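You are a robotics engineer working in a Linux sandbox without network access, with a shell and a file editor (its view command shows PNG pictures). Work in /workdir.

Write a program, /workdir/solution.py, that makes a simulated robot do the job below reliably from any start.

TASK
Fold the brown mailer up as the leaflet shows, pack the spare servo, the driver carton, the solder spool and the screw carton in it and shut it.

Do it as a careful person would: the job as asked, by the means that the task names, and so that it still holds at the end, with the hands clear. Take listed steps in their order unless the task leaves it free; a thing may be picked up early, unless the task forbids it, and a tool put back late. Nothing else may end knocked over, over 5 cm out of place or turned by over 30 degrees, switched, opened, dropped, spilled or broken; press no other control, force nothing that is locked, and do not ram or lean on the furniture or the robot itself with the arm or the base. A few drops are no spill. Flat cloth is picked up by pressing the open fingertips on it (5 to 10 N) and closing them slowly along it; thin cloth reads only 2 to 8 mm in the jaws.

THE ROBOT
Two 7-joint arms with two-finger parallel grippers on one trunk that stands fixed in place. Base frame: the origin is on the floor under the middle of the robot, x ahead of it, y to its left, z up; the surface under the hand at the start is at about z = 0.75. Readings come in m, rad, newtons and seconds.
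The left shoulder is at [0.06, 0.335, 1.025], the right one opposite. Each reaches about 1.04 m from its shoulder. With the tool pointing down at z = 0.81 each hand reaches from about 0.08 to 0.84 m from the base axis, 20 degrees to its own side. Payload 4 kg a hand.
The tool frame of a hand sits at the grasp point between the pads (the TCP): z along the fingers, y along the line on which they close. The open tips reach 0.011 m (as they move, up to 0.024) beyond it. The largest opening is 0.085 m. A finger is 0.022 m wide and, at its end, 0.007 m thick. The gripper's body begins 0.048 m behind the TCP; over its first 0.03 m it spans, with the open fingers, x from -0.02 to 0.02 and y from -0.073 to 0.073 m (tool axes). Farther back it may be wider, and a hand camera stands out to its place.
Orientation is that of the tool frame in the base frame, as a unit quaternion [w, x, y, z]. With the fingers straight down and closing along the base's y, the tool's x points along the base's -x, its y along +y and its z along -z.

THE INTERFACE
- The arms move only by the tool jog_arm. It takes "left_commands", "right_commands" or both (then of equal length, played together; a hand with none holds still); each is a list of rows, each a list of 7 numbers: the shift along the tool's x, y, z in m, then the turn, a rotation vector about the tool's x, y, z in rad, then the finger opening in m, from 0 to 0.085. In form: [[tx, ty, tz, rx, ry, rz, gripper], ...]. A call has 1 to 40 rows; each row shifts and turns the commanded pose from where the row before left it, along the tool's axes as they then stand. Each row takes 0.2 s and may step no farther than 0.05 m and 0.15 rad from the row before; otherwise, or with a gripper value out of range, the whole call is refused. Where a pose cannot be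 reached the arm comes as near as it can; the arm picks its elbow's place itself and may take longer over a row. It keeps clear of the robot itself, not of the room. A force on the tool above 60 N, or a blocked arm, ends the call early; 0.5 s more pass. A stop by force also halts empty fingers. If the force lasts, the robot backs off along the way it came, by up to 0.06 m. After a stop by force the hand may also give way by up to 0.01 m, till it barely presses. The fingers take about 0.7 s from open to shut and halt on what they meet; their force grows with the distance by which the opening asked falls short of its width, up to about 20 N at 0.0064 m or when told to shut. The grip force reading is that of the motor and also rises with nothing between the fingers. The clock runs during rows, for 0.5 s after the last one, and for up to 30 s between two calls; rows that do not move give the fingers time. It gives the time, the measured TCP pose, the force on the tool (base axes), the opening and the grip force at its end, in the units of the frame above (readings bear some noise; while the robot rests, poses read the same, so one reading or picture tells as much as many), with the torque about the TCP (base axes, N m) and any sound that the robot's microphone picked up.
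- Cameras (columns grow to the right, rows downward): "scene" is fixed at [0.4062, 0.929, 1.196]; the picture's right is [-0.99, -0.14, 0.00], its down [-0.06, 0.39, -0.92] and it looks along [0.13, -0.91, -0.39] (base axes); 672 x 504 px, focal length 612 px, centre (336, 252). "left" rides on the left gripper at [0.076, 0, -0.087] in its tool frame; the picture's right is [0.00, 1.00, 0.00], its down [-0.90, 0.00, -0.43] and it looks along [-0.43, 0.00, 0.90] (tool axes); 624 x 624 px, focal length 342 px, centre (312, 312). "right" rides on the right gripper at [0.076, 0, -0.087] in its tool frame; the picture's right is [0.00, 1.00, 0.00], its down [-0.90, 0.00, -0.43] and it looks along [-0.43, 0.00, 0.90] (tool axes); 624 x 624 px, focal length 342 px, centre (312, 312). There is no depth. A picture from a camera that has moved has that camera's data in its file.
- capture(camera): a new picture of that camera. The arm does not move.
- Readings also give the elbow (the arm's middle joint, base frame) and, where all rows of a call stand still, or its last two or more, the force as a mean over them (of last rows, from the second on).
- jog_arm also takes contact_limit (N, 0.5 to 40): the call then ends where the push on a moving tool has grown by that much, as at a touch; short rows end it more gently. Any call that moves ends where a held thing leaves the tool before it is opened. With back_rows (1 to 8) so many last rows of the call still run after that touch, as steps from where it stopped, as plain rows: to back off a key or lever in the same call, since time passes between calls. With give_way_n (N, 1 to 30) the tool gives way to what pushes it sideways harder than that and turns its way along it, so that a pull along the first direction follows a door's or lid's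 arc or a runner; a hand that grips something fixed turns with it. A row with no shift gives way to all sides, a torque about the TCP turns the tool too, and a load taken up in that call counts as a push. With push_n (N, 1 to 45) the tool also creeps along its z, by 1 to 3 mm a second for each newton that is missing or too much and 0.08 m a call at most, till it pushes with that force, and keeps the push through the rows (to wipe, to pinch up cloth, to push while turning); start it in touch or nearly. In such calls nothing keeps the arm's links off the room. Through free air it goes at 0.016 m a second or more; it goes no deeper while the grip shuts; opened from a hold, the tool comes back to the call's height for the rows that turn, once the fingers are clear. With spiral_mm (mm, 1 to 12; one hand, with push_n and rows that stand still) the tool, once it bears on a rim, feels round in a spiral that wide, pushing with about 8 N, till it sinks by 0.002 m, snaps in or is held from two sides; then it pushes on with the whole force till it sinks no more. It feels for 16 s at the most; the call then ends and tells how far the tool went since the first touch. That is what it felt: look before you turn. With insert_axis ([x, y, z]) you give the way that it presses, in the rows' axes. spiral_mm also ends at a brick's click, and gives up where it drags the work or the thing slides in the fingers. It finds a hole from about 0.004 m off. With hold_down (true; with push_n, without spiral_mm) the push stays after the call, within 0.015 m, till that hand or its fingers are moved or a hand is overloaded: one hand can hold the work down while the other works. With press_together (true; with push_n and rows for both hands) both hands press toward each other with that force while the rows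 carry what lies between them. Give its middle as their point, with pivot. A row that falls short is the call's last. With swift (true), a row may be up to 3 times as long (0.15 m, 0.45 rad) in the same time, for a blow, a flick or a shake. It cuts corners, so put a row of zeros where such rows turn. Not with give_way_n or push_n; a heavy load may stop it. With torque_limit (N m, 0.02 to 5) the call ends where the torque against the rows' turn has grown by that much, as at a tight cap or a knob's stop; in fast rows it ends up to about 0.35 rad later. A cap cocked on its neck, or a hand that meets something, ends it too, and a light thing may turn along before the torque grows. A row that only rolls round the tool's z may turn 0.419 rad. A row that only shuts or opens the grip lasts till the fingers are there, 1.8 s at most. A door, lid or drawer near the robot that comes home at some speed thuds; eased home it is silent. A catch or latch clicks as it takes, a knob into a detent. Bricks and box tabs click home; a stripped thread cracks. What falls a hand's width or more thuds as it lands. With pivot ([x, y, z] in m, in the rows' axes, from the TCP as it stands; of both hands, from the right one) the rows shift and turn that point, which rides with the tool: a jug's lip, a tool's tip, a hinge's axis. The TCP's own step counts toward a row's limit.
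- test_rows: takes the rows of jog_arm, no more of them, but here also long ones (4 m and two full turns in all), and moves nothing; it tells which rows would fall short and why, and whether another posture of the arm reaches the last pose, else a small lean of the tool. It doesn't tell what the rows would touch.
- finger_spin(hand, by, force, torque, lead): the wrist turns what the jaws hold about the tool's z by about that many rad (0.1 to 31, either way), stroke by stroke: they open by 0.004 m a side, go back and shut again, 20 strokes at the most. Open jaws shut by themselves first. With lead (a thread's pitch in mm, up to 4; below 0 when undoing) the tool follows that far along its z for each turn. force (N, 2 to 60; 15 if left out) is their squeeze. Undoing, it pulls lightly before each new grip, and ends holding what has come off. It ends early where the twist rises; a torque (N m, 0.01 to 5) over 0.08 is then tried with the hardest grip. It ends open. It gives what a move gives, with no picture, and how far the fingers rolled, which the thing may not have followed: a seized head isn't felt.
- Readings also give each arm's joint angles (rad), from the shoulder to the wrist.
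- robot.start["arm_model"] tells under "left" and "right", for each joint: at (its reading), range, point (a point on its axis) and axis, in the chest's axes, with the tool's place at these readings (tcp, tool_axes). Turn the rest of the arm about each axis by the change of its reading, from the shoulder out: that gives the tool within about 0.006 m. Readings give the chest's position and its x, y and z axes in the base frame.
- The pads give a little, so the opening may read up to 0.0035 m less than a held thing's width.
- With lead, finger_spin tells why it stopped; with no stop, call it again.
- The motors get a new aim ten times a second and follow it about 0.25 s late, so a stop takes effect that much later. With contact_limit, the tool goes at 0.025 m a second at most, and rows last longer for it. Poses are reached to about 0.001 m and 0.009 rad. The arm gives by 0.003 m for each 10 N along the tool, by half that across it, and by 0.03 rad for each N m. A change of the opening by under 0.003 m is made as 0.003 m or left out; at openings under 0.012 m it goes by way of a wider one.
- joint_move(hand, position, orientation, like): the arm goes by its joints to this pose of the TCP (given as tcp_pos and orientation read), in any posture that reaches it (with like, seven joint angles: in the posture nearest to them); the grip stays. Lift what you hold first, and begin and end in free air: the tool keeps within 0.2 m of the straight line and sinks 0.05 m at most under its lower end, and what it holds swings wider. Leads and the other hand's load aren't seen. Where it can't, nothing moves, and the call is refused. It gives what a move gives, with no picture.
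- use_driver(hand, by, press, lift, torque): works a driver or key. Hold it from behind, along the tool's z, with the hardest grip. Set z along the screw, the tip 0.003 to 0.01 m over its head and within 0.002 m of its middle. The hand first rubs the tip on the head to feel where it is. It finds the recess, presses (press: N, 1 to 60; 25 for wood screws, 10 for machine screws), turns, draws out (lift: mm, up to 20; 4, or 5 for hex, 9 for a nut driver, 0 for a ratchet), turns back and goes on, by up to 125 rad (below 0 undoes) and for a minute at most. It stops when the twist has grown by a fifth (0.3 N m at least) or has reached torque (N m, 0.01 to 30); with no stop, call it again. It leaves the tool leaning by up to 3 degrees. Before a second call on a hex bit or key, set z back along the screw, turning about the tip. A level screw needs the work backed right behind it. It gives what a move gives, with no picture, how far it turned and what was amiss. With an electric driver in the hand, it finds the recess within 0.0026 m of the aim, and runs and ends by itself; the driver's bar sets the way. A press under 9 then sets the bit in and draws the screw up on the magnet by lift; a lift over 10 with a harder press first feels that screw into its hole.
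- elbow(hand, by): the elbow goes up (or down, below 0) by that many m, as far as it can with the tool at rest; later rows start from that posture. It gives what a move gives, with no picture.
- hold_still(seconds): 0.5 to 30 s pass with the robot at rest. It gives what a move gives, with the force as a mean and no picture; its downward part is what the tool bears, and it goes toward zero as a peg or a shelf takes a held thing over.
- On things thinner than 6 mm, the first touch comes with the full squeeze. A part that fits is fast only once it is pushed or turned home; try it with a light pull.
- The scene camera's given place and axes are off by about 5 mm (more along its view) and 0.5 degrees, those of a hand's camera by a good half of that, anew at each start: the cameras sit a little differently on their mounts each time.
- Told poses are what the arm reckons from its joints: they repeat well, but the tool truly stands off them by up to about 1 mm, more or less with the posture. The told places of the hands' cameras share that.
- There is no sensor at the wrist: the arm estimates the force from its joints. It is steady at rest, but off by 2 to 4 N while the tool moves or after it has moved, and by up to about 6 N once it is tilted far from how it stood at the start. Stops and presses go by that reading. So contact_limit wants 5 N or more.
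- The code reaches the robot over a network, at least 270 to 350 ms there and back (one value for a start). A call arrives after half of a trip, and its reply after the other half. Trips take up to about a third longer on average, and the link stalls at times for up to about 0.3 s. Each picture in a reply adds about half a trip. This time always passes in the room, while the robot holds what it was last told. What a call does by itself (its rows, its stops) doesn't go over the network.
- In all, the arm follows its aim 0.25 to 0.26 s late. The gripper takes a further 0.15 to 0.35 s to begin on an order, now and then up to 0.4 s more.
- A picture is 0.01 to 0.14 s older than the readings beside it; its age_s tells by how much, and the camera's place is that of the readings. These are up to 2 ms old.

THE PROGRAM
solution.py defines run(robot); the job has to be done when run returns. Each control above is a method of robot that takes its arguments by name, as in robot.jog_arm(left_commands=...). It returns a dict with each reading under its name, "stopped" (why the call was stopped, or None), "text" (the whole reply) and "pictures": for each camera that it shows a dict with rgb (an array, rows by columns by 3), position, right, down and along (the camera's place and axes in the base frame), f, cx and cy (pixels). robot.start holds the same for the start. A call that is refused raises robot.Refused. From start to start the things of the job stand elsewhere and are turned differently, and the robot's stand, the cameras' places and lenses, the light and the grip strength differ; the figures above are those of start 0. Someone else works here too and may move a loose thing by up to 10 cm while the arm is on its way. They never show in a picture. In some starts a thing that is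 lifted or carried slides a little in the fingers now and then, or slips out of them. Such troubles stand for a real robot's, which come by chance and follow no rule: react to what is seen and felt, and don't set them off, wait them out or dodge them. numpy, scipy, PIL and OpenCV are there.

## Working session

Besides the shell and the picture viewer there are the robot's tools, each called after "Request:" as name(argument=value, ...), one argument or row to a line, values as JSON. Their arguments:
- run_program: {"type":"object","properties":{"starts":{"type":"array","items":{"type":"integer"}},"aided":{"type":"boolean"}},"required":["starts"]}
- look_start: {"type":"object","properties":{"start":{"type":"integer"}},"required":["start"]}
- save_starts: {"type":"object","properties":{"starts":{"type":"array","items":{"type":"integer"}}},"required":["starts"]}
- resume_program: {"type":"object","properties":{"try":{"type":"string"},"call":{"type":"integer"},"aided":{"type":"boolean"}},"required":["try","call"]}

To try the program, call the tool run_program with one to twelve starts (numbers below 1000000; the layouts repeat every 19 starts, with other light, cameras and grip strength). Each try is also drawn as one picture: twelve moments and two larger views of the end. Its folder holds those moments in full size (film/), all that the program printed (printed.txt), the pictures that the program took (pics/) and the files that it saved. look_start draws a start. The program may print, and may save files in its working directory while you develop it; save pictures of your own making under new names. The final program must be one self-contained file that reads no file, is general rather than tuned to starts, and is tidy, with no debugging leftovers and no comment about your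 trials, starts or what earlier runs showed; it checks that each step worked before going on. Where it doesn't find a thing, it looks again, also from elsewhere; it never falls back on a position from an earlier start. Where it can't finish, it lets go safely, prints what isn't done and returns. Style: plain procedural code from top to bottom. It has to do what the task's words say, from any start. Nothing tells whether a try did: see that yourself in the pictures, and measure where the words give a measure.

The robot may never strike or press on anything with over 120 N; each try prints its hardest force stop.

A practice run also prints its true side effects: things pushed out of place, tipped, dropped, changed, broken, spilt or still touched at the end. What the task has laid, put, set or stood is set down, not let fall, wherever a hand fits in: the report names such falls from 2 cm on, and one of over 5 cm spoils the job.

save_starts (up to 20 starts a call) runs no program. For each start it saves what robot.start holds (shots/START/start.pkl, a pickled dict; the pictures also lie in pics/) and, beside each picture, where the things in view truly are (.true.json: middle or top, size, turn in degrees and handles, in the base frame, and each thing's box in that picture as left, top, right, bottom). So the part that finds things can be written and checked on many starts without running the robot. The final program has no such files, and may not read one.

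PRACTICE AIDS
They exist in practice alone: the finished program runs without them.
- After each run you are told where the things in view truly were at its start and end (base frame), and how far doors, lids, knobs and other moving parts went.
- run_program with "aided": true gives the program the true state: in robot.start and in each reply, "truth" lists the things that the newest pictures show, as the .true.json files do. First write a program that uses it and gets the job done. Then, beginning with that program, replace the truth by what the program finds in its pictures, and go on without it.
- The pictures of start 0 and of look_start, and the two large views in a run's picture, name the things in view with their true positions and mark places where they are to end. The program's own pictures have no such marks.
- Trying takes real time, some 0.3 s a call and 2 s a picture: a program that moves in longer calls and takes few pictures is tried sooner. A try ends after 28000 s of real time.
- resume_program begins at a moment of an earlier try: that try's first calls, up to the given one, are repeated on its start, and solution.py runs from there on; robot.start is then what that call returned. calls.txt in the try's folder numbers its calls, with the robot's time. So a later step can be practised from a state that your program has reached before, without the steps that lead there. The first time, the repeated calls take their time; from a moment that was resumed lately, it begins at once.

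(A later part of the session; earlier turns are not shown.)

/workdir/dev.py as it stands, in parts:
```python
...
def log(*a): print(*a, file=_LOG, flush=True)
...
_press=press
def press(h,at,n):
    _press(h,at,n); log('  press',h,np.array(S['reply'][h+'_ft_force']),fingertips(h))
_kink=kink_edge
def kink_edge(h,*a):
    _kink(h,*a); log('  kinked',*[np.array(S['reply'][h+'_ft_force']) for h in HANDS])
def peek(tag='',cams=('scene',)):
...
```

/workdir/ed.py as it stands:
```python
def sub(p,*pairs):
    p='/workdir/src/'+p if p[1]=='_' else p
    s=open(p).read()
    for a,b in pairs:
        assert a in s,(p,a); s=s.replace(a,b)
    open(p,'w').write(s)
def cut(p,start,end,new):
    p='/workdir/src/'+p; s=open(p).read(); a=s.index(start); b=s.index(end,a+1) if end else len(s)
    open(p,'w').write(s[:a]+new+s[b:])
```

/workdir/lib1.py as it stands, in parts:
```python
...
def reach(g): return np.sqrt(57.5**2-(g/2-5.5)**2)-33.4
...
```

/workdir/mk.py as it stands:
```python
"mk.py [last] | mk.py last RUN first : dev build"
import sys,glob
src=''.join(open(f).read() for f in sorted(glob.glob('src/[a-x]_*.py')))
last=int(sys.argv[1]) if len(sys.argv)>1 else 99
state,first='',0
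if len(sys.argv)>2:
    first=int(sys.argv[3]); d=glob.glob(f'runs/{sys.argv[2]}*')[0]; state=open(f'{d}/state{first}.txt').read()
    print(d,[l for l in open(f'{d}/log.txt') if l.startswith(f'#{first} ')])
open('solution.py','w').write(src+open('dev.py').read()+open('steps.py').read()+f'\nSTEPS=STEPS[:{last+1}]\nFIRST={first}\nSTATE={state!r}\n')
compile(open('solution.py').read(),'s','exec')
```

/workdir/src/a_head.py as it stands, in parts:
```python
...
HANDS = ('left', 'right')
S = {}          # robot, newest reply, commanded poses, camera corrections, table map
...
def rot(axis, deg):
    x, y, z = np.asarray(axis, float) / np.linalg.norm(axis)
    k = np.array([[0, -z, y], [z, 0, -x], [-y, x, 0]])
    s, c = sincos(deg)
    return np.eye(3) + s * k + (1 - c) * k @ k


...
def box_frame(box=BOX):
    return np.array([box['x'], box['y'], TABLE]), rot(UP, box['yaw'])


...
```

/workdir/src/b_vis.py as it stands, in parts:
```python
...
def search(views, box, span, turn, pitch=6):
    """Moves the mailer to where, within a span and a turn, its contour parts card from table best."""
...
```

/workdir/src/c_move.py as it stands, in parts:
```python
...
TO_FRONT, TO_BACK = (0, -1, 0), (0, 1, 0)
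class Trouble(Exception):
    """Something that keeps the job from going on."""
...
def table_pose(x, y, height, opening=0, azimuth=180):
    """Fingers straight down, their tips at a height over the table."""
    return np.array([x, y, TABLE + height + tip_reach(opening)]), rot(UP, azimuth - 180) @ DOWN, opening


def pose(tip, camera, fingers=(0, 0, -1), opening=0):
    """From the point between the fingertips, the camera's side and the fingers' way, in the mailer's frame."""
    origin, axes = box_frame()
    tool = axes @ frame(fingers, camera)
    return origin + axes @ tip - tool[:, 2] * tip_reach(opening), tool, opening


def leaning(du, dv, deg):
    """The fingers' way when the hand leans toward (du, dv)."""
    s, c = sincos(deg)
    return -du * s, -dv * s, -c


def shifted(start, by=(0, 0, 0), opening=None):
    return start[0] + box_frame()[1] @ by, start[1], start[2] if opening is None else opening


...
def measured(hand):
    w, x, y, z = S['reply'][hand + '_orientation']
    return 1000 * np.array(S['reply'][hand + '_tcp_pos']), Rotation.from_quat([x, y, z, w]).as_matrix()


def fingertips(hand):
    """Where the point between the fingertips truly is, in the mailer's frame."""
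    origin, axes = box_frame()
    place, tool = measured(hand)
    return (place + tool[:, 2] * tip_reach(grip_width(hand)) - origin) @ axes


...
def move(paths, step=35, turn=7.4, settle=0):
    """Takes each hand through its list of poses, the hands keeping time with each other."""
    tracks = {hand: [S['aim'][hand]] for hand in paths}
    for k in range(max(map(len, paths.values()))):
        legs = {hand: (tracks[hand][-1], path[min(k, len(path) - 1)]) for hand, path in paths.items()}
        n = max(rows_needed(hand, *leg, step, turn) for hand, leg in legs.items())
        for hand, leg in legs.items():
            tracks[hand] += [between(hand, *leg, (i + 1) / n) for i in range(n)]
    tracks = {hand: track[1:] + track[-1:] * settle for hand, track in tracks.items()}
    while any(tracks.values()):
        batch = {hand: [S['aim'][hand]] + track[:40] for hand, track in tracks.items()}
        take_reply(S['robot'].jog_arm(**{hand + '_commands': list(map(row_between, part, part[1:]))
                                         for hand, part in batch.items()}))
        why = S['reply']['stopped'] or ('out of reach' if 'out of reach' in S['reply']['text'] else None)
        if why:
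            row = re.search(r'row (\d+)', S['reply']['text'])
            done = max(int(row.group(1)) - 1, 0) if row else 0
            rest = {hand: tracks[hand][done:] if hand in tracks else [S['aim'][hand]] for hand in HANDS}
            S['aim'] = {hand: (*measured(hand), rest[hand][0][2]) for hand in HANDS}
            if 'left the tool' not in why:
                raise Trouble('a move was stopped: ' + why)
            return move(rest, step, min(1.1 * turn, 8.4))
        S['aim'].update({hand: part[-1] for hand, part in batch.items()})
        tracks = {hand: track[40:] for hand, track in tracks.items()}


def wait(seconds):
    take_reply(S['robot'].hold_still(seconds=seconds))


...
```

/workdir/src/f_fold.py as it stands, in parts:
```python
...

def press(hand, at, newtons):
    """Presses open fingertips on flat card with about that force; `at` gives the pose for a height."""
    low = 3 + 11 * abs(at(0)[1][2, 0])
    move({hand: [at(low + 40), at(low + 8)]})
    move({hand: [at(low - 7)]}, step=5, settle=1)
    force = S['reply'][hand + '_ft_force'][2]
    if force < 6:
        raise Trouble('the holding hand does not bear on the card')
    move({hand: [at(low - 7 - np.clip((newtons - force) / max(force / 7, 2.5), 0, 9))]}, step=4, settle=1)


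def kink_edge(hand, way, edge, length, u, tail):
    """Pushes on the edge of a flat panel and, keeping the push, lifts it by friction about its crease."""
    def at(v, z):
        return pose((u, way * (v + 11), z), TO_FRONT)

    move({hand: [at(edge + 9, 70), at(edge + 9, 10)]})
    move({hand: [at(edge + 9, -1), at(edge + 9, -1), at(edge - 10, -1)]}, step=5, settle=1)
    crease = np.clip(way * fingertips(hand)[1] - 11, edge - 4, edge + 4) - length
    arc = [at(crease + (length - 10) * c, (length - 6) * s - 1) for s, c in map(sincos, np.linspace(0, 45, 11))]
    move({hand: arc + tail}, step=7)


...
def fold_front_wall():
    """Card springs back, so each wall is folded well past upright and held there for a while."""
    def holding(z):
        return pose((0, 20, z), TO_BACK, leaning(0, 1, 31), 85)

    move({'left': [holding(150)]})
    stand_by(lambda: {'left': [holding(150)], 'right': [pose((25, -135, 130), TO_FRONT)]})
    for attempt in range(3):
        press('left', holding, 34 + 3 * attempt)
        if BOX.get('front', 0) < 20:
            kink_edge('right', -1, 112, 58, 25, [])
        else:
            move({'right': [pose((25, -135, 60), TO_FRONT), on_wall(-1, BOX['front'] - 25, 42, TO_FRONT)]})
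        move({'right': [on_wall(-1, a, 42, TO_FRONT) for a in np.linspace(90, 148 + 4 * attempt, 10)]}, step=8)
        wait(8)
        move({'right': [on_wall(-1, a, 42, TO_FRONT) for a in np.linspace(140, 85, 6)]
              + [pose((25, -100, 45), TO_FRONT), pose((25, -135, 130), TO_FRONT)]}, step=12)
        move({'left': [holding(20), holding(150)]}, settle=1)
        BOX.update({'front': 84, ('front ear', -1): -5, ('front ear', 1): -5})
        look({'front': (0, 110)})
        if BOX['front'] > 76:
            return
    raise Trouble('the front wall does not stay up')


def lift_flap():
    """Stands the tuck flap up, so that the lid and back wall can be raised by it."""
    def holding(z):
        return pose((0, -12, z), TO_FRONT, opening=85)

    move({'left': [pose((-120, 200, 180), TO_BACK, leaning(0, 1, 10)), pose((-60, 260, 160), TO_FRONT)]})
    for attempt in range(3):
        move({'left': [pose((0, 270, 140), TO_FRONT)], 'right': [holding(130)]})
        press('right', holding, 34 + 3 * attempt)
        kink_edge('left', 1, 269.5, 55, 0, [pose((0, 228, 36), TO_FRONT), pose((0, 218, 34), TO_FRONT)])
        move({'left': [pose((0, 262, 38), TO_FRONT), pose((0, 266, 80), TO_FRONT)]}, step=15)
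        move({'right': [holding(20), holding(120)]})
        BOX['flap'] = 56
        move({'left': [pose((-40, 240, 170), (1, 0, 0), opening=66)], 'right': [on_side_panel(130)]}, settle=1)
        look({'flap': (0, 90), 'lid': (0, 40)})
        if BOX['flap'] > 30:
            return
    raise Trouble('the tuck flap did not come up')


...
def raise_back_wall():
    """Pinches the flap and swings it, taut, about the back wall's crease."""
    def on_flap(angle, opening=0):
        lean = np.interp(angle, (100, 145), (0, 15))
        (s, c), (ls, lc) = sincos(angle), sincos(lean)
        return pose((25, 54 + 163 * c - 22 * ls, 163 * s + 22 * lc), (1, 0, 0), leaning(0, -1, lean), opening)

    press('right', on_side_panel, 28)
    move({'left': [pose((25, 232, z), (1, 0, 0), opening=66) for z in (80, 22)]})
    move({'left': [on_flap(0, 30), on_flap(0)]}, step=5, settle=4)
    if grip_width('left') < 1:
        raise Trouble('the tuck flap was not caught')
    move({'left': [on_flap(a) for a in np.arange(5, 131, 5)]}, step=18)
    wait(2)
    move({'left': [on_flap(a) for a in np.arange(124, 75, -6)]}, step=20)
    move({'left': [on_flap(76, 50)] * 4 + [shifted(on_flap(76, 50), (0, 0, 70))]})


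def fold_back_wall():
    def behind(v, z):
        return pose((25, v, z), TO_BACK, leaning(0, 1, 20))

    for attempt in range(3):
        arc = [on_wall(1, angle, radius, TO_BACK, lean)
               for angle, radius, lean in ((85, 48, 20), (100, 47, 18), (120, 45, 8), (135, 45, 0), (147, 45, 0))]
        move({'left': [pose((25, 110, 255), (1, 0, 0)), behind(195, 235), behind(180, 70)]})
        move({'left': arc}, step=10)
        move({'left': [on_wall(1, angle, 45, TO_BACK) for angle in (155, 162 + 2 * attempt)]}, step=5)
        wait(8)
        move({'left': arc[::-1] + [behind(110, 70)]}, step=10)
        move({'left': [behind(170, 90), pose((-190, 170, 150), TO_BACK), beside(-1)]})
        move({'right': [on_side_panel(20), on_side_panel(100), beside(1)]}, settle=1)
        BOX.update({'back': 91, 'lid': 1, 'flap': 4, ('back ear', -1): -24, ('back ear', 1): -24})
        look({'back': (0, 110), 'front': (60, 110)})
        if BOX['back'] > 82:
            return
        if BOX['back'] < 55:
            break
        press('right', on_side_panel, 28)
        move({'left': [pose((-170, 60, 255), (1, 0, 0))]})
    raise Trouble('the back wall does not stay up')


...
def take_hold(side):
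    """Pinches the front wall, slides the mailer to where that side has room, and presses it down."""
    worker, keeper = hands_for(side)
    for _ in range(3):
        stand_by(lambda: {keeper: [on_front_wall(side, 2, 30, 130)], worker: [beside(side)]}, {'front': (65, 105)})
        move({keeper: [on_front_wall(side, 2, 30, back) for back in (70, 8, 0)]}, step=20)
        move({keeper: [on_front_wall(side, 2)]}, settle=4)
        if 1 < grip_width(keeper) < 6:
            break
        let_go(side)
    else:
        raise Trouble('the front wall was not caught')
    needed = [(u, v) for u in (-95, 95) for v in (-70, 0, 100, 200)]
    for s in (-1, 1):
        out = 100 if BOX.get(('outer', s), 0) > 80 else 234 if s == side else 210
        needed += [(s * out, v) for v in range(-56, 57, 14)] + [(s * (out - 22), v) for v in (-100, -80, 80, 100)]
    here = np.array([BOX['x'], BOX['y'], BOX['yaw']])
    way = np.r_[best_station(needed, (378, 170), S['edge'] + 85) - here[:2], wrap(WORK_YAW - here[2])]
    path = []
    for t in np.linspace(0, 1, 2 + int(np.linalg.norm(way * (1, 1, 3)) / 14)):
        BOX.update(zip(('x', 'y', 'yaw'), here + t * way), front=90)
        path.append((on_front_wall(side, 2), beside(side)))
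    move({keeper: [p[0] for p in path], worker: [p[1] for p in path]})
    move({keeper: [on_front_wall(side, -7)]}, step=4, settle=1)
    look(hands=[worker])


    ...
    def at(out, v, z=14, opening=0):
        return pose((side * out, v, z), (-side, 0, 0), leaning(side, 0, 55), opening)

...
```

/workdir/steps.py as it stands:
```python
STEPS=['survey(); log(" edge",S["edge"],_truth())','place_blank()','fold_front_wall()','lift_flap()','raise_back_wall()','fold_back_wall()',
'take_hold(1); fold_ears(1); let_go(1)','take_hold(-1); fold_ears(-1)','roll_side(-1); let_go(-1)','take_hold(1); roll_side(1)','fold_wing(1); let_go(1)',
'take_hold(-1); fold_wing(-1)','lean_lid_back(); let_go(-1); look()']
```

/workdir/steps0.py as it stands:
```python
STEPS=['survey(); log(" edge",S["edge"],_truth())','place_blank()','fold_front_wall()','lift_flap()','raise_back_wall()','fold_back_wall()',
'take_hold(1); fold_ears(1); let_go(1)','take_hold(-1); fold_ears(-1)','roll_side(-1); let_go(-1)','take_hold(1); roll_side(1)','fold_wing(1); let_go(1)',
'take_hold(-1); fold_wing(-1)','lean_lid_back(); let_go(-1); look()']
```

Request:
run_program(
  starts=[0,7],
  aided=true,
)

```text
start 0: the program ran to its end; ended at 222 s after 97 calls; force stops 0; side effects: spares box right inner is still touched; picture: runs/045_start0/film.png
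truly, at the start (base frame, m): brown mailer middle [0.459, 0.173, 0.751], turned 61.0 degrees; spare servo middle [0.61, -0.079, 0.766], turned -132.0 degrees; brown mailer inside top [0.456, 0.175, 0.753], turned 61.0 degrees; driver carton middle [0.554, -0.142, 0.764], turned -132.0 degrees; solder spool middle [0.542, -0.019, 0.765], turned -132.0 degrees; screw carton middle [0.486, -0.082, 0.764], turned -132.0 degrees; picking board middle [0.548, -0.081, 0.753], turned -132.0 degrees; brown mailer left inner wall middle [0.374, 0.018, 0.751], turned to 0.0 degrees (shut 90.0, open 0.0); brown mailer back wall middle [0.386, 0.213, 0.751], turned to -0.0 degrees (shut 90.0, open 0.0); brown mailer left front ear middle [0.481, 0.043, 0.751], turned to -0.0 degrees (shut 90.0, open 0.0); brown mailer left wall top middle [0.389, 0.046, 0.751], turned to 0.0 degrees (shut 90.0, open 0.0); brown mailer right back ear middle [0.438, 0.303, 0.751], turned to 0.0 degrees (shut 90.0, open 0.0); brown mailer lid middle [0.315, 0.252, 0.751], turned to -0.0 degrees (shut 90.0, open 0.0); brown mailer left back ear middle [0.338, 0.122, 0.751], turned to 0.0 degrees (shut 90.0, open 0.0); brown mailer left outer wall middle [0.405, 0.074, 0.751], turned to -0.0 degrees (shut 90.0, open 0.0); brown mailer right outer wall middle [0.513, 0.272, 0.751], turned to -0.0 degrees (shut 90.0, open 0.0)
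truly, at the end (base frame, m): brown mailer middle [0.406, 0.196, 0.752], turned -89.0 degrees; spare servo middle [0.61, -0.079, 0.766], turned -132.0 degrees; brown mailer inside top [0.41, 0.196, 0.753], turned -89.0 degrees; driver carton middle [0.554, -0.142, 0.764], turned -132.0 degrees; solder spool middle [0.542, -0.019, 0.765], turned -132.0 degrees; screw carton middle [0.486, -0.082, 0.764], turned -132.0 degrees; brown mailer right inner wall middle [0.41, 0.02, 0.751], turned to 0.4 degrees (shut 90.0, open 0.0); brown mailer right wall top middle [0.409, 0.052, 0.751], turned to -0.4 degrees (shut 90.0, open 0.0); brown mailer right outer wall middle [0.408, 0.084, 0.752], turned to -0.0 degrees (shut 90.0, open 0.0); brown mailer right front ear middle [0.349, 0.092, 0.779], turned to -1.0 degrees (shut 90.0, open 0.0); brown mailer right back ear middle [0.473, 0.094, 0.777], turned to 1.0 degrees (shut 90.0, open 0.0); brown mailer tuck flap middle [0.532, 0.199, 0.925], turned to 6.0 degrees (shut 90.0, open 0.0); brown mailer right lid wing middle [0.507, 0.105, 0.853], turned to 0.1 degrees (shut 90.0, open 0.0); picking board middle [0.548, -0.081, 0.753], turned -132.0 degrees; brown mailer front wall middle [0.347, 0.195, 0.78], turned to 80.2 degrees (shut 90.0, open 0.0); brown mailer lid middle [0.504, 0.198, 0.853], turned to 1.2 degrees (shut 90.0, open 0.0)
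truly, parts that move: brown mailer left inner wall turns from 90 (shut) to 0 (open) degrees: 0 at the start, 0 to 0 on the way, 0 at the end; brown mailer back wall turns from 90 (shut) to 0 (open) degrees: -0 at the start, -0 to 0.2 on the way, -0 at the end; brown mailer left front ear turns from 90 (shut) to 0 (open) degrees: -0 at the start, -4.4 to 0.3 on the way, -1 at the end; brown mailer left wall top turns from 90 (shut) to 0 (open) degrees: 0 at the start, -0.2 to 0 on the way, -0.2 at the end; brown mailer right back ear turns from 90 (shut) to 0 (open) degrees: 0 at the start, 0 to 1 on the way, 1 at the end; brown mailer lid turns from 90 (shut) to 0 (open) degrees: -0 at the start, -0.2 to 8 on the way, 1.2 at the end; brown mailer left back ear turns from 90 (shut) to 0 (open) degrees: 0 at the start, 0 to 0.6 on the way, 0.6 at the end; brown mailer left outer wall turns from 90 (shut) to 0 (open) degrees: -0 at the start, -0 to 0.9 on the way, 0.6 at the end
FAIL a move was stopped: out of reach

start 7: the program ran to its end; ended at 161 s after 70 calls; force stops 1, the hardest at 60 N; side effects: spares box is still touched; picture: runs/045_start7/film.png
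truly, at the start (base frame, m): brown mailer middle [0.322, 0.162, 0.751], turned -108.0 degrees; spare servo middle [0.457, -0.166, 0.766], turned 160.0 degrees; brown mailer inside top [0.325, 0.161, 0.753], turned -108.0 degrees; driver carton middle [0.378, -0.136, 0.764], turned 160.0 degrees; solder spool middle [0.488, -0.081, 0.765], turned 160.0 degrees; screw carton middle [0.409, -0.052, 0.764], turned 160.0 degrees; brown mailer left back ear middle [0.432, 0.235, 0.751], turned to 0.0 degrees (shut 90.0, open 0.0); brown mailer left lid wing middle [0.508, 0.199, 0.751], turned to 0.0 degrees (shut 90.0, open 0.0); brown mailer left wall top middle [0.368, 0.3, 0.751], turned to 0.0 degrees (shut 90.0, open 0.0); brown mailer left inner wall middle [0.378, 0.33, 0.751], turned to 0.0 degrees (shut 90.0, open 0.0); brown mailer left outer wall middle [0.357, 0.269, 0.751], turned to -0.0 degrees (shut 90.0, open 0.0); picking board middle [0.433, -0.109, 0.753], turned 160.0 degrees; brown mailer back wall middle [0.401, 0.136, 0.751], turned to -0.0 degrees (shut 90.0, open 0.0); brown mailer lid middle [0.478, 0.11, 0.751], turned to -0.0 degrees (shut 90.0, open 0.0); mailer leaflet middle [0.75, 0.238, 0.883], turned -90.0 degrees; brown mailer left front ear middle [0.277, 0.287, 0.751], turned to -0.0 degrees (shut 90.0, open 0.0)
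truly, at the end (base frame, m): brown mailer middle [0.313, 0.194, 0.751], turned -90.0 degrees; spare servo middle [0.457, -0.166, 0.766], turned 160.0 degrees; brown mailer inside top [0.317, 0.194, 0.753], turned -90.0 degrees; driver carton middle [0.378, -0.136, 0.764], turned 160.0 degrees; solder spool middle [0.488, -0.081, 0.765], turned 160.0 degrees; screw carton middle [0.409, -0.052, 0.764], turned 160.0 degrees; brown mailer tuck flap middle [0.555, 0.196, 0.752], turned to -0.0 degrees (shut 90.0, open 0.0); brown mailer front wall middle [0.256, 0.193, 0.78], turned to 84.5 degrees (shut 90.0, open 0.0); brown mailer back wall middle [0.396, 0.195, 0.752], turned to 0.1 degrees (shut 90.0, open 0.0); brown mailer right outer wall middle [0.314, 0.081, 0.752], turned to 0.3 degrees (shut 90.0, open 0.0); brown mailer left outer wall middle [0.312, 0.306, 0.752], turned to 0.3 degrees (shut 90.0, open 0.0); brown mailer right front ear middle [0.254, 0.09, 0.779], turned to -6.8 degrees (shut 90.0, open 0.0); brown mailer left front ear middle [0.252, 0.297, 0.779], turned to -6.8 degrees (shut 90.0, open 0.0); brown mailer lid middle [0.477, 0.195, 0.752], turned to -0.1 degrees (shut 90.0, open 0.0); brown mailer right back ear middle [0.395, 0.091, 0.752], turned to 0.0 degrees (shut 90.0, open 0.0); brown mailer left back ear middle [0.393, 0.298, 0.752], turned to 0.2 degrees (shut 90.0, open 0.0)
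truly, parts that move: brown mailer left back ear turns from 90 (shut) to 0 (open) degrees: 0 at the start, 0 to 0.2 on the way, 0.2 at the end; brown mailer left lid wing turns from 90 (shut) to 0 (open) degrees: 0 at the start, 0 to 0 on the way, 0 at the end; brown mailer left wall top turns from 90 (shut) to 0 (open) degrees: 0 at the start, 0 to 0 on the way, 0 at the end; brown mailer left inner wall turns from 90 (shut) to 0 (open) degrees: 0 at the start, 0 to 0 on the way, 0 at the end; brown mailer left outer wall turns from 90 (shut) to 0 (open) degrees: -0 at the start, -0 to 0.3 on the way, 0.3 at the end; brown mailer back wall turns from 90 (shut) to 0 (open) degrees: -0 at the start, -0 to 0.1 on the way, 0.1 at the end; brown mailer lid turns from 90 (shut) to 0 (open) degrees: -0 at the start, -0.2 to -0 on the way, -0.1 at the end; brown mailer left front ear turns from 90 (shut) to 0 (open) degrees: -0 at the start, -19.1 to -0 on the way, -6.8 at the end
FAIL a move was stopped: stopped in row 9 (right hand): the force on the tool passed its limit at 60 N (the readings are from after the stop); the commanded pose is now the measured one
```

```bash
cd /workdir; cat runs/045_start0/log.txt runs/045_start7/log.txt | cut -c1-330; ls runs/045_start0/film
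```

```text
#0 survey(); log(" edge",S["edge"],_truth()) call 0 t=0
 edge 285.0 err -0.2,0.6,-0.2 | 
#1 place_blank() call 21 t=46
 look@24 q[0.91] (459,174,61)  err 0.6,0.6,0.1 | 
 look@32 q[0.94] (496,205,-14)  err -1.7,-0.1,-0.5 | 
 look@35 q[0.92] (497,205,-14)  err -0.8,0.0,-0.1 | 
 look@43 q[0.95] (416,195,-90)  err -0.9,-1.2,0.1 | 
#2 fold_front_wall() call 43 t=86
 look@47 q[0.99] (417,194,-90)  err 0.2,-0.3,0.0 | 
  press left [-6.4  1.2 31.7] [ 0.3 21.7  8.2]
  kinked [ 1.4 -0.9 28. ] [-11.4  -3.    2.4]
 look@59 q[0.98] (421,194,-90) FW~84 err 0.2,-0.1,-0.5 | FW=81
#3 lift_flap() call 59 t=129
  press right [-4.9 -6.9 24.1] [  1.  -13.    2.5]
  kinked [0.2 0.  0.9] [-5.4 -1.3 20.7]
 look@72 q[0.77] (405,196,-89) TF~11 LID~1 err -0.4,-1.0,-0.1 | TF=16
  press right [-5.1 -8.  25.2] [  1.1 -12.6   2.5]
  kinked [4.9 0.2 1.1] [-4.8 -6.9 25.1]
 look@84 q[0.81] (405,197,-89) TF~50 LID~1 err -0.6,-1.2,-0.0 | TF=51
#4 raise_back_wall() call 84 t=190
  press right [-1.  -2.3 18.7] [169.3   0.    7.5]
#5 fold_back_wall() call 93 t=216
   !!94 left hand out of reach, approached as far as the arm can: row 16 (row 16: joint 6 at its end (1 is at the shoulder); short by 0.004 m and 0.052 rad)
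FAIL 94 a move was stopped: out of reach
 peek fail err -0.6,-1.2,-0.0 | TF=6 l:[ 25.5 193.1 235.5] F[0.7 2.2 1.3] g0.0 r:[169.3   0.1   7.5] F[ 0.4 -1.6 18. ] g72.3
#0 survey(); log(" edge",S["edge"],_truth()) call 0 t=0
 edge 186.0 err -0.2,0.1,-0.6 | 
#1 place_blank() call 21 t=47
 look@24 q[0.82] (323,163,-108)  err -1.3,0.3,-0.1 | 
 look@32 q[0.89] (313,193,-90)  err 0.3,-0.6,-0.1 | 
#2 fold_front_wall() call 32 t=66
 look@36 q[0.97] (314,192,-90)  err 1.1,0.3,-0.1 | 
  press left [-4.3  2.  32.8] [-0.5 17.8  7.9]
  kinked [-1.4  2.  32.5] [-1.5  0.5 -0.8]
 look@48 q[0.87] (316,192,-90) FW~3 err 1.5,0.6,0.2 | FW=2
  press left [-4.6  3.4 37.9] [-0.  18.5  8.1]
  kinked [-3.8  3.2 37.7] [-11.5  -1.8   2.8]
 look@60 q[0.97] (317,192,-90) FW~78 err 0.5,0.9,-0.6 | FW=85 LFE=-7 RFE=-7
#3 lift_flap() call 60 t=140
  press right [-4.6 -8.2 26.8] [ -0.3 -14.3   2.3]
   !!67 stopped in row 9 (right hand): the force on the tool passed its limit at 60 N (the readings are from after the stop)
FAIL 67 a move was stopped: stopped in row 9 (right hand): the force on the tool passed its limit at 60 N (the readings are from after the stop); the commanded pose is now the measured one
 peek fail err 2.5,3.9,0.4 |  l:[  1.6 278.9   0.9] F[-0.8  1.7  0. ] g0.0 r:[ -1.3 -14.3   3.3] F[ 0.7 -0.6  0.9] g85.3
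00_0s.png
01_21s.png
02_36s.png
03_57s.png
04_71s.png
05_94s.png
06_107s.png
07_129s.png
08_146s.png
09_176s.png
10_202s.png
11_222s.png
```

```bash
cd /workdir; python3 - <<'E'
from ed import *
cut('f_fold.py','def press(','def kink_edge','''def press(hand, at, newtons, against=0):
    """Presses open fingertips on flat card, braced against a push along v; `at` gives the pose for a height."""
    low = 3 + 11 * abs(at(0)[1][2, 0])
    move({hand: [at(low + 40), at(low + 8)]})
    move({hand: [at(low - 6)]}, step=5, settle=1)
    if S['reply'][hand + '_ft_force'][2] < 6:
        raise Trouble('the holding hand does not bear on the card')
    for _ in range(2):
        excess = S['reply'][hand + '_ft_force'] @ box_frame()[1] - (0, against, newtons)
        move({hand: [shifted(S['aim'][hand], np.clip(excess / (2.4, 2.4, 3.2), -7, 7))]}, step=4, settle=1)


''')
sub('f_fold.py',("press('left', holding, 34 + 3 * attempt)","press('left', holding, 36, 8)"),("press('right', holding, 34 + 3 * attempt)","press('right', holding, 34, -8)"),
("""    for attempt in range(3):
        move({'left': [pose((0, 270, 140)""","""    for _ in range(3):
        move({'left': [pose((0, 270, 140)"""),
("""    def behind(v, z):
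        return pose((25, v, z), TO_BACK, leaning(0, 1, 20))""","""    def behind(v, z, lean=20):
        return pose((25, v, z), TO_BACK, leaning(0, 1, lean))"""),("behind(195, 235)","behind(200, 230, 0)"),("on_side_panel, 28","on_side_panel, 26"))
sub('dev.py',("def press(h,at,n):\n    _press(h,at,n); log('  press',h,np.array(S['reply'][h+'_ft_force'])","def press(h,*a):\n    _press(h,*a); log('  press',h,S['reply'][h+'_ft_force']@box_frame()[1]"),
("[np.array(S['reply'][h+'_ft_force']) for h in HANDS])","[S['reply'][h+'_ft_force']@box_frame()[1] for h in HANDS])"))
E
cp steps0.py steps.py; cat >> steps.py <<'E'
def exp():
    home=S['aim']['left']; far=table_pose(620,330,330,85); far=(far[0],rot((0,1,0),35)@far[1],85)
    try: move({'left':[far]})
    except Trouble: pass
    move({'left':[home]},settle=2); log('drift',measured('left')[0]-home[0],np.degrees(Rotation.from_matrix(measured('left')[1].T@home[1]).magnitude()))
    S['aim']['left']=(*measured('left'),85)
STEPS[2]='exp(); '+STEPS[2]
E
python3 mk.py 99 045_start7 2
```

```text
runs/045_start7 ['#2 fold_front_wall() call 32 t=66\n']
```

Request:
resume_program(
  try="045_start7",
  call=32,
  aided=true,
)

```text
start 7: the program ran to its end; ended at 133 s after 27 calls; force stops 1, the hardest at 60 N; side effects: spares box is still touched; picture: runs/046_start7/film.png
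truly, at the start (base frame, m): brown mailer middle [0.322, 0.162, 0.751], turned -108.0 degrees; spare servo middle [0.457, -0.166, 0.766], turned 160.0 degrees; brown mailer inside top [0.325, 0.161, 0.753], turned -108.0 degrees; driver carton middle [0.378, -0.136, 0.764], turned 160.0 degrees; solder spool middle [0.488, -0.081, 0.765], turned 160.0 degrees; screw carton middle [0.409, -0.052, 0.764], turned 160.0 degrees; brown mailer left back ear middle [0.432, 0.235, 0.751], turned to 0.0 degrees (shut 90.0, open 0.0); brown mailer left lid wing middle [0.508, 0.199, 0.751], turned to 0.0 degrees (shut 90.0, open 0.0); brown mailer left wall top middle [0.368, 0.3, 0.751], turned to 0.0 degrees (shut 90.0, open 0.0); brown mailer left inner wall middle [0.378, 0.33, 0.751], turned to 0.0 degrees (shut 90.0, open 0.0); brown mailer left outer wall middle [0.357, 0.269, 0.751], turned to -0.0 degrees (shut 90.0, open 0.0); picking board middle [0.433, -0.109, 0.753], turned 160.0 degrees; brown mailer back wall middle [0.401, 0.136, 0.751], turned to -0.0 degrees (shut 90.0, open 0.0); brown mailer lid middle [0.478, 0.11, 0.751], turned to -0.0 degrees (shut 90.0, open 0.0); mailer leaflet middle [0.75, 0.238, 0.883], turned -90.0 degrees; brown mailer left front ear middle [0.277, 0.287, 0.751], turned to -0.0 degrees (shut 90.0, open 0.0)
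truly, at the end (base frame, m): brown mailer middle [0.314, 0.194, 0.751], turned -90.0 degrees; spare servo middle [0.457, -0.166, 0.766], turned 160.0 degrees; brown mailer inside top [0.318, 0.194, 0.753], turned -90.0 degrees; driver carton middle [0.378, -0.136, 0.764], turned 160.0 degrees; solder spool middle [0.488, -0.081, 0.765], turned 160.0 degrees; screw carton middle [0.409, -0.052, 0.764], turned 160.0 degrees; brown mailer front wall middle [0.257, 0.194, 0.78], turned to 83.6 degrees (shut 90.0, open 0.0); brown mailer back wall middle [0.397, 0.194, 0.751], turned to -0.0 degrees (shut 90.0, open 0.0); brown mailer right outer wall middle [0.314, 0.081, 0.752], turned to 0.5 degrees (shut 90.0, open 0.0); brown mailer right front ear middle [0.256, 0.09, 0.779], turned to -1.0 degrees (shut 90.0, open 0.0); brown mailer left outer wall middle [0.314, 0.306, 0.752], turned to 0.1 degrees (shut 90.0, open 0.0); brown mailer left front ear middle [0.256, 0.297, 0.779], turned to -1.0 degrees (shut 90.0, open 0.0); brown mailer right back ear middle [0.395, 0.09, 0.752], turned to 0.0 degrees (shut 90.0, open 0.0); brown mailer left back ear middle [0.395, 0.298, 0.752], turned to 0.1 degrees (shut 90.0, open 0.0); brown mailer right wall top middle [0.314, 0.049, 0.752], turned to 0.0 degrees (shut 90.0, open 0.0); brown mailer left wall top middle [0.314, 0.339, 0.752], turned to 0.0 degrees (shut 90.0, open 0.0)
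truly, parts that move: brown mailer left back ear turns from 90 (shut) to 0 (open) degrees: 0 at the start, 0 to 0.1 on the way, 0.1 at the end; brown mailer left lid wing turns from 90 (shut) to 0 (open) degrees: 0 at the start, 0 to 0 on the way, 0 at the end; brown mailer left wall top turns from 90 (shut) to 0 (open) degrees: 0 at the start, 0 to 0 on the way, 0 at the end; brown mailer left inner wall turns from 90 (shut) to 0 (open) degrees: 0 at the start, 0 to 0 on the way, 0 at the end; brown mailer left outer wall turns from 90 (shut) to 0 (open) degrees: -0 at the start, -0 to 0.1 on the way, 0.1 at the end; brown mailer back wall turns from 90 (shut) to 0 (open) degrees: -0 at the start, -0 to -0 on the way, -0 at the end; brown mailer lid turns from 90 (shut) to 0 (open) degrees: -0 at the start, -0 to -0 on the way, -0 at the end; brown mailer left front ear turns from 90 (shut) to 0 (open) degrees: -0 at the start, -14 to -0 on the way, -1 at the end
FAIL a move was stopped: stopped in row 3 (right hand): the force on the tool passed its limit at 60 N (the readings are from after the stop); the commanded pose is now the measured one
```

```bash
cd /workdir; cat runs/046*/log.txt | cut -c1-300
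```

```text
#2 exp(); fold_front_wall() call 32 t=66
   !!33 left hand out of reach, approached as far as the arm can: row 6 (row 6: joint 6 at its end (1 is at the shoulder); short by 0.019 m and 0.035 rad)
drift [0.2 0.4 0.2] 0.11459152082900123
 look@38 q[0.97] (314,192,-90)  err 0.8,0.2,-0.2 | 
  press left [ 0.1  5.1 33.3] [ 0.6 19.4  7.6]
  kinked [-0.1  5.6 32.8] [  2.4 -13.2   4.9]
 look@51 q[0.97] (314,192,-90) FW~90 err 0.6,0.8,-0.2 | FW=84
#3 lift_flap() call 51 t=115
   !!56 stopped in row 3 (right hand): the force on the tool passed its limit at 60 N (the readings are from after the stop)
FAIL 56 a move was stopped: stopped in row 3 (right hand): the force on the tool passed its limit at 60 N (the readings are from after the stop); the commanded pose is now the measured one
 peek fail err 1.7,-0.2,-0.2 |  l:[  0.5 269.7 140.2] F[ 0.6  0.4 -1.1] g0.0 r:[ -0.9 -11.1   2.7] F[0.9 0.2 2.6] g85.3
```

```bash
cd /workdir; cp steps0.py steps.py; python3 - <<'E'
from ed import *
cut('c_move.py',"        why = S['reply']['stopped']","def wait(",'''        text, stopped = S['reply']['text'], S['reply']['stopped']
        short = re.findall(r'(left|right) hand out of reach.*?short by ([\\d.]+) m', text)
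        row = re.search(r'row (\\d+)', text) if stopped or short else None
        done = min(int(row.group(1)) if row else 40, max(map(len, tracks.values())))
        S['aim'].update({hand: track[done - 1] for hand, track in tracks.items()})
        rest = {hand: [S['aim'][hand]] + tracks.get(hand, [])[done:] for hand in HANDS}
        for hand in HANDS if stopped else dict(short):
            S['aim'][hand] = (*measured(hand), S['aim'][hand][2])
        if stopped and 'left the tool' not in stopped:
            raise Trouble('a move was stopped: ' + stopped)
        if any(float(metres) > 0.02 for _, metres in short):
            raise Trouble('a pose is out of reach')
        if short and not stopped:
            rest = {hand: path[1:] for hand, path in rest.items() if path[1:]}
        if (stopped or short) and rest:
            return move(rest, step, min(1.1 * turn, 8.4))
        tracks = {hand: track[done:] for hand, track in tracks.items()}


''')
sub('f_fold.py',("return pose((0, -12, z), TO_FRONT, opening=85)","return pose((0, 12, z), (-1, 0, 0), leaning(1, 0, 30), 36)"),("BOX['front'] > 76","BOX['front'] > 68"),
 ("press('left', holding, 36, 8)","press('left', holding, 35, 8)"),("holding, 34, -8)","holding, 33, -8)"))
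E
python3 mk.py 99 046_start7 3
```

```text
runs/046_start7 ['#3 lift_flap() call 51 t=115\n']
```

Request:
resume_program(
  try="046_start7",
  call=51,
  aided=true,
)

```text
start 7: the program ran to its end; ended at 142 s after 12 calls; force stops 1, the hardest at 60 N; side effects: spares box is still touched; picture: runs/047_start7/film.png
truly, at the start (base frame, m): brown mailer middle [0.322, 0.162, 0.751], turned -108.0 degrees; spare servo middle [0.457, -0.166, 0.766], turned 160.0 degrees; brown mailer inside top [0.325, 0.161, 0.753], turned -108.0 degrees; driver carton middle [0.378, -0.136, 0.764], turned 160.0 degrees; solder spool middle [0.488, -0.081, 0.765], turned 160.0 degrees; screw carton middle [0.409, -0.052, 0.764], turned 160.0 degrees; brown mailer left back ear middle [0.432, 0.235, 0.751], turned to 0.0 degrees (shut 90.0, open 0.0); brown mailer left lid wing middle [0.508, 0.199, 0.751], turned to 0.0 degrees (shut 90.0, open 0.0); brown mailer left wall top middle [0.368, 0.3, 0.751], turned to 0.0 degrees (shut 90.0, open 0.0); brown mailer left inner wall middle [0.378, 0.33, 0.751], turned to 0.0 degrees (shut 90.0, open 0.0); brown mailer left outer wall middle [0.357, 0.269, 0.751], turned to -0.0 degrees (shut 90.0, open 0.0); picking board middle [0.433, -0.109, 0.753], turned 160.0 degrees; brown mailer back wall middle [0.401, 0.136, 0.751], turned to -0.0 degrees (shut 90.0, open 0.0); brown mailer lid middle [0.478, 0.11, 0.751], turned to -0.0 degrees (shut 90.0, open 0.0); mailer leaflet middle [0.75, 0.238, 0.883], turned -90.0 degrees; brown mailer left front ear middle [0.277, 0.287, 0.751], turned to -0.0 degrees (shut 90.0, open 0.0)
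truly, at the end (base frame, m): brown mailer middle [0.307, 0.194, 0.751], turned -89.0 degrees; spare servo middle [0.457, -0.166, 0.766], turned 160.0 degrees; brown mailer inside top [0.311, 0.194, 0.753], turned -89.0 degrees; solder spool middle [0.488, -0.081, 0.765], turned 160.0 degrees; screw carton middle [0.409, -0.052, 0.764], turned 160.0 degrees; brown mailer tuck flap middle [0.549, 0.197, 0.752], turned to 1.1 degrees (shut 90.0, open 0.0); brown mailer back wall middle [0.39, 0.195, 0.751], turned to 0.0 degrees (shut 90.0, open 0.0); brown mailer front wall middle [0.25, 0.193, 0.78], turned to 83.5 degrees (shut 90.0, open 0.0); brown mailer right outer wall middle [0.308, 0.081, 0.752], turned to 0.3 degrees (shut 90.0, open 0.0); brown mailer right back ear middle [0.39, 0.091, 0.752], turned to 0.1 degrees (shut 90.0, open 0.0); brown mailer right front ear middle [0.251, 0.09, 0.779], turned to -1.0 degrees (shut 90.0, open 0.0); brown mailer lid middle [0.472, 0.196, 0.752], turned to 0.0 degrees (shut 90.0, open 0.0); brown mailer left outer wall middle [0.306, 0.306, 0.752], turned to 0.3 degrees (shut 90.0, open 0.0); brown mailer left back ear middle [0.388, 0.298, 0.752], turned to 0.2 degrees (shut 90.0, open 0.0); brown mailer right wall top middle [0.309, 0.049, 0.752], turned to 0.0 degrees (shut 90.0, open 0.0); brown mailer left front ear middle [0.249, 0.297, 0.779], turned to -1.0 degrees (shut 90.0, open 0.0)
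truly, parts that move: brown mailer left back ear turns from 90 (shut) to 0 (open) degrees: 0 at the start, 0 to 0.2 on the way, 0.2 at the end; brown mailer left lid wing turns from 90 (shut) to 0 (open) degrees: 0 at the start, 0 to 0 on the way, 0 at the end; brown mailer left wall top turns from 90 (shut) to 0 (open) degrees: 0 at the start, 0 to 0 on the way, 0 at the end; brown mailer left inner wall turns from 90 (shut) to 0 (open) degrees: 0 at the start, 0 to 0 on the way, 0 at the end; brown mailer left outer wall turns from 90 (shut) to 0 (open) degrees: -0 at the start, -0 to 0.3 on the way, 0.3 at the end; brown mailer back wall turns from 90 (shut) to 0 (open) degrees: -0 at the start, -0 to 0.1 on the way, 0 at the end; brown mailer lid turns from 90 (shut) to 0 (open) degrees: -0 at the start, -0 to 0.6 on the way, 0 at the end; brown mailer left front ear turns from 90 (shut) to 0 (open) degrees: -0 at the start, -14 to -0 on the way, -1 at the end
FAIL a move was stopped: stopped in row 7 (right hand): the force on the tool passed its limit at 60 N (the readings are from after the stop); the commanded pose is now the measured one
```

```bash
cd /workdir; cat runs/047*/log.txt | cut -c1-300
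```

```text
#3 lift_flap() call 51 t=116
  press right [ 3.1 -6.5 27.5] [-0.3 13.1  7.6]
   !!60 stopped in row 7 (right hand): the force on the tool passed its limit at 60 N (the readings are from after the stop)
FAIL 60 a move was stopped: stopped in row 7 (right hand): the force on the tool passed its limit at 60 N (the readings are from after the stop); the commanded pose is now the measured one
 peek fail err 1.6,6.8,-1.2 | FW=84 l:[ -2.  276.2  19.8] F[ 0.7  0.1 -1.5] g0.0 r:[-0.3 12.6  8.7] F[0.2 0.2 4.2] g36.0
```

```bash
cd /workdir; python3 - <<'E'
from PIL import Image
import glob
fs=sorted(glob.glob('runs/047_start7/film/*.png'))[-3:]+sorted(glob.glob('runs/047_start7/pics/*.png'))[-3:]
W=Image.new('RGB',(600*3,480*2))
for i,f in enumerate(fs): W.paste(Image.open(f).resize((600,480)),(600*(i%3),480*(i//3)))
W.save('v/a.png'); print(fs)
E
```

```text
['runs/047_start7/film/09_138s.png', 'runs/047_start7/film/10_141s.png', 'runs/047_start7/film/11_142s.png', 'runs/047_start7/pics/083_scene.png', 'runs/047_start7/pics/084_left.png', 'runs/047_start7/pics/085_right.png']
```

View /workdir/v/a.png

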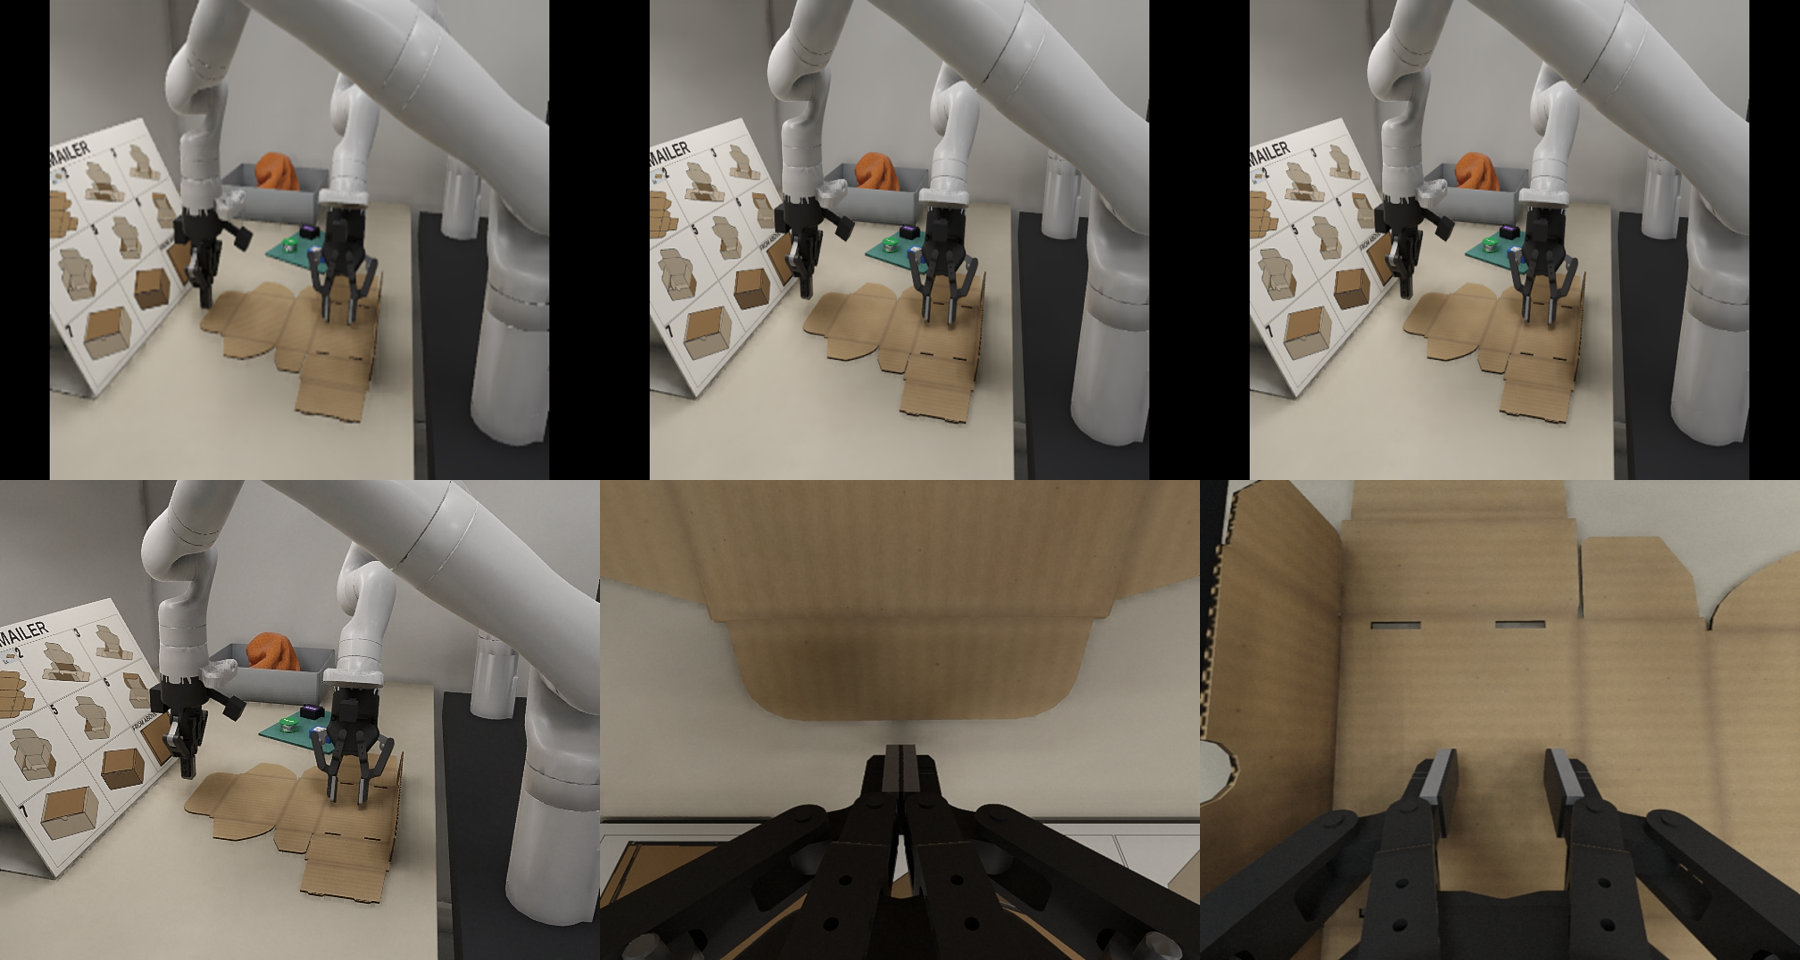

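```bash
cd /workdir; cp steps0.py steps.py; cat >> steps.py <<'E'
def exp():
    holding=lambda z: pose((0, 12, z), (-1, 0, 0), leaning(1, 0, 30), 36)
    move({'left': [pose((-120, 200, 180), TO_BACK, leaning(0, 1, 10)), pose((-60, 260, 160), TO_FRONT)]})
    move({'left': [pose((0, 270, 140), TO_FRONT)], 'right': [holding(130)]}); move({'right':[holding(16)]})
    for d in (3,6,9,12,15,18):
        move({'right':[holding(8.5-d)]},step=4,settle=1); F=[S['reply']['right_ft_force']]
        for k in range(3):
            move({'left':[shifted(S['aim']['left'],(0,0,2))]}); F.append(S['reply']['right_ft_force'])
        log(d,fingertips('right'),*np.array(F))
    log(S['reply']['text'])
STEPS[3]='exp()'
E
python3 mk.py 3 046_start7 3
```

```text
runs/046_start7 ['#3 lift_flap() call 51 t=115\n']
```

Request:
resume_program(
  try="046_start7",
  call=51,
  aided=true,
)

```text
start 7: the program ran to its end; ended at 156 s after 27 calls; force stops 0; side effects: spares box is still touched; picture: runs/048_start7/film.png
truly, at the start (base frame, m): brown mailer middle [0.322, 0.162, 0.751], turned -108.0 degrees; spare servo middle [0.457, -0.166, 0.766], turned 160.0 degrees; brown mailer inside top [0.325, 0.161, 0.753], turned -108.0 degrees; driver carton middle [0.378, -0.136, 0.764], turned 160.0 degrees; solder spool middle [0.488, -0.081, 0.765], turned 160.0 degrees; screw carton middle [0.409, -0.052, 0.764], turned 160.0 degrees; brown mailer left back ear middle [0.432, 0.235, 0.751], turned to 0.0 degrees (shut 90.0, open 0.0); brown mailer left lid wing middle [0.508, 0.199, 0.751], turned to 0.0 degrees (shut 90.0, open 0.0); brown mailer left wall top middle [0.368, 0.3, 0.751], turned to 0.0 degrees (shut 90.0, open 0.0); brown mailer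 left inner wall middle [0.378, 0.33, 0.751], turned to 0.0 degrees (shut 90.0, open 0.0); brown mailer left outer wall middle [0.357, 0.269, 0.751], turned to -0.0 degrees (shut 90.0, open 0.0); picking board middle [0.433, -0.109, 0.753], turned 160.0 degrees; brown mailer back wall middle [0.401, 0.136, 0.751], turned to -0.0 degrees (shut 90.0, open 0.0); brown mailer lid middle [0.478, 0.11, 0.751], turned to -0.0 degrees (shut 90.0, open 0.0); mailer leaflet middle [0.75, 0.238, 0.883], turned -90.0 degrees; brown mailer left front ear middle [0.277, 0.287, 0.751], turned to -0.0 degrees (shut 90.0, open 0.0)
truly, at the end (base frame, m): brown mailer middle [0.313, 0.194, 0.751], turned -90.0 degrees; spare servo middle [0.457, -0.166, 0.766], turned 160.0 degrees; brown mailer inside top [0.317, 0.194, 0.753], turned -90.0 degrees; solder spool middle [0.488, -0.081, 0.765], turned 160.0 degrees; screw carton middle [0.409, -0.052, 0.764], turned 160.0 degrees; brown mailer front wall middle [0.256, 0.194, 0.78], turned to 83.6 degrees (shut 90.0, open 0.0); brown mailer back wall middle [0.396, 0.194, 0.751], turned to 0.0 degrees (shut 90.0, open 0.0); brown mailer right outer wall middle [0.313, 0.081, 0.751], turned to 0.0 degrees (shut 90.0, open 0.0); brown mailer right front ear middle [0.256, 0.09, 0.779], turned to -0.9 degrees (shut 90.0, open 0.0); brown mailer right back ear middle [0.395, 0.09, 0.752], turned to 0.0 degrees (shut 90.0, open 0.0); brown mailer left outer wall middle [0.313, 0.306, 0.752], turned to 0.0 degrees (shut 90.0, open 0.0); brown mailer left front ear middle [0.256, 0.297, 0.779], turned to -0.9 degrees (shut 90.0, open 0.0); brown mailer left back ear middle [0.395, 0.298, 0.752], turned to 0.1 degrees (shut 90.0, open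 0.0); brown mailer right wall top middle [0.313, 0.049, 0.752], turned to 0.0 degrees (shut 90.0, open 0.0); brown mailer lid middle [0.478, 0.194, 0.752], turned to -0.0 degrees (shut 90.0, open 0.0); brown mailer left wall top middle [0.313, 0.339, 0.752], turned to 0.0 degrees (shut 90.0, open 0.0)
truly, parts that move: brown mailer left back ear turns from 90 (shut) to 0 (open) degrees: 0 at the start, 0 to 0.1 on the way, 0.1 at the end; brown mailer left lid wing turns from 90 (shut) to 0 (open) degrees: 0 at the start, 0 to 0 on the way, 0 at the end; brown mailer left wall top turns from 90 (shut) to 0 (open) degrees: 0 at the start, 0 to 0 on the way, 0 at the end; brown mailer left inner wall turns from 90 (shut) to 0 (open) degrees: 0 at the start, 0 to 0 on the way, 0 at the end; brown mailer left outer wall turns from 90 (shut) to 0 (open) degrees: -0 at the start, -0 to 0.1 on the way, 0 at the end; brown mailer back wall turns from 90 (shut) to 0 (open) degrees: -0 at the start, -0 to -0 on the way, 0 at the end; brown mailer lid turns from 90 (shut) to 0 (open) degrees: -0 at the start, -0 to -0 on the way, -0 at the end; brown mailer left front ear turns from 90 (shut) to 0 (open) degrees: -0 at the start, -1 to -0 on the way, -0.9 at the end
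```

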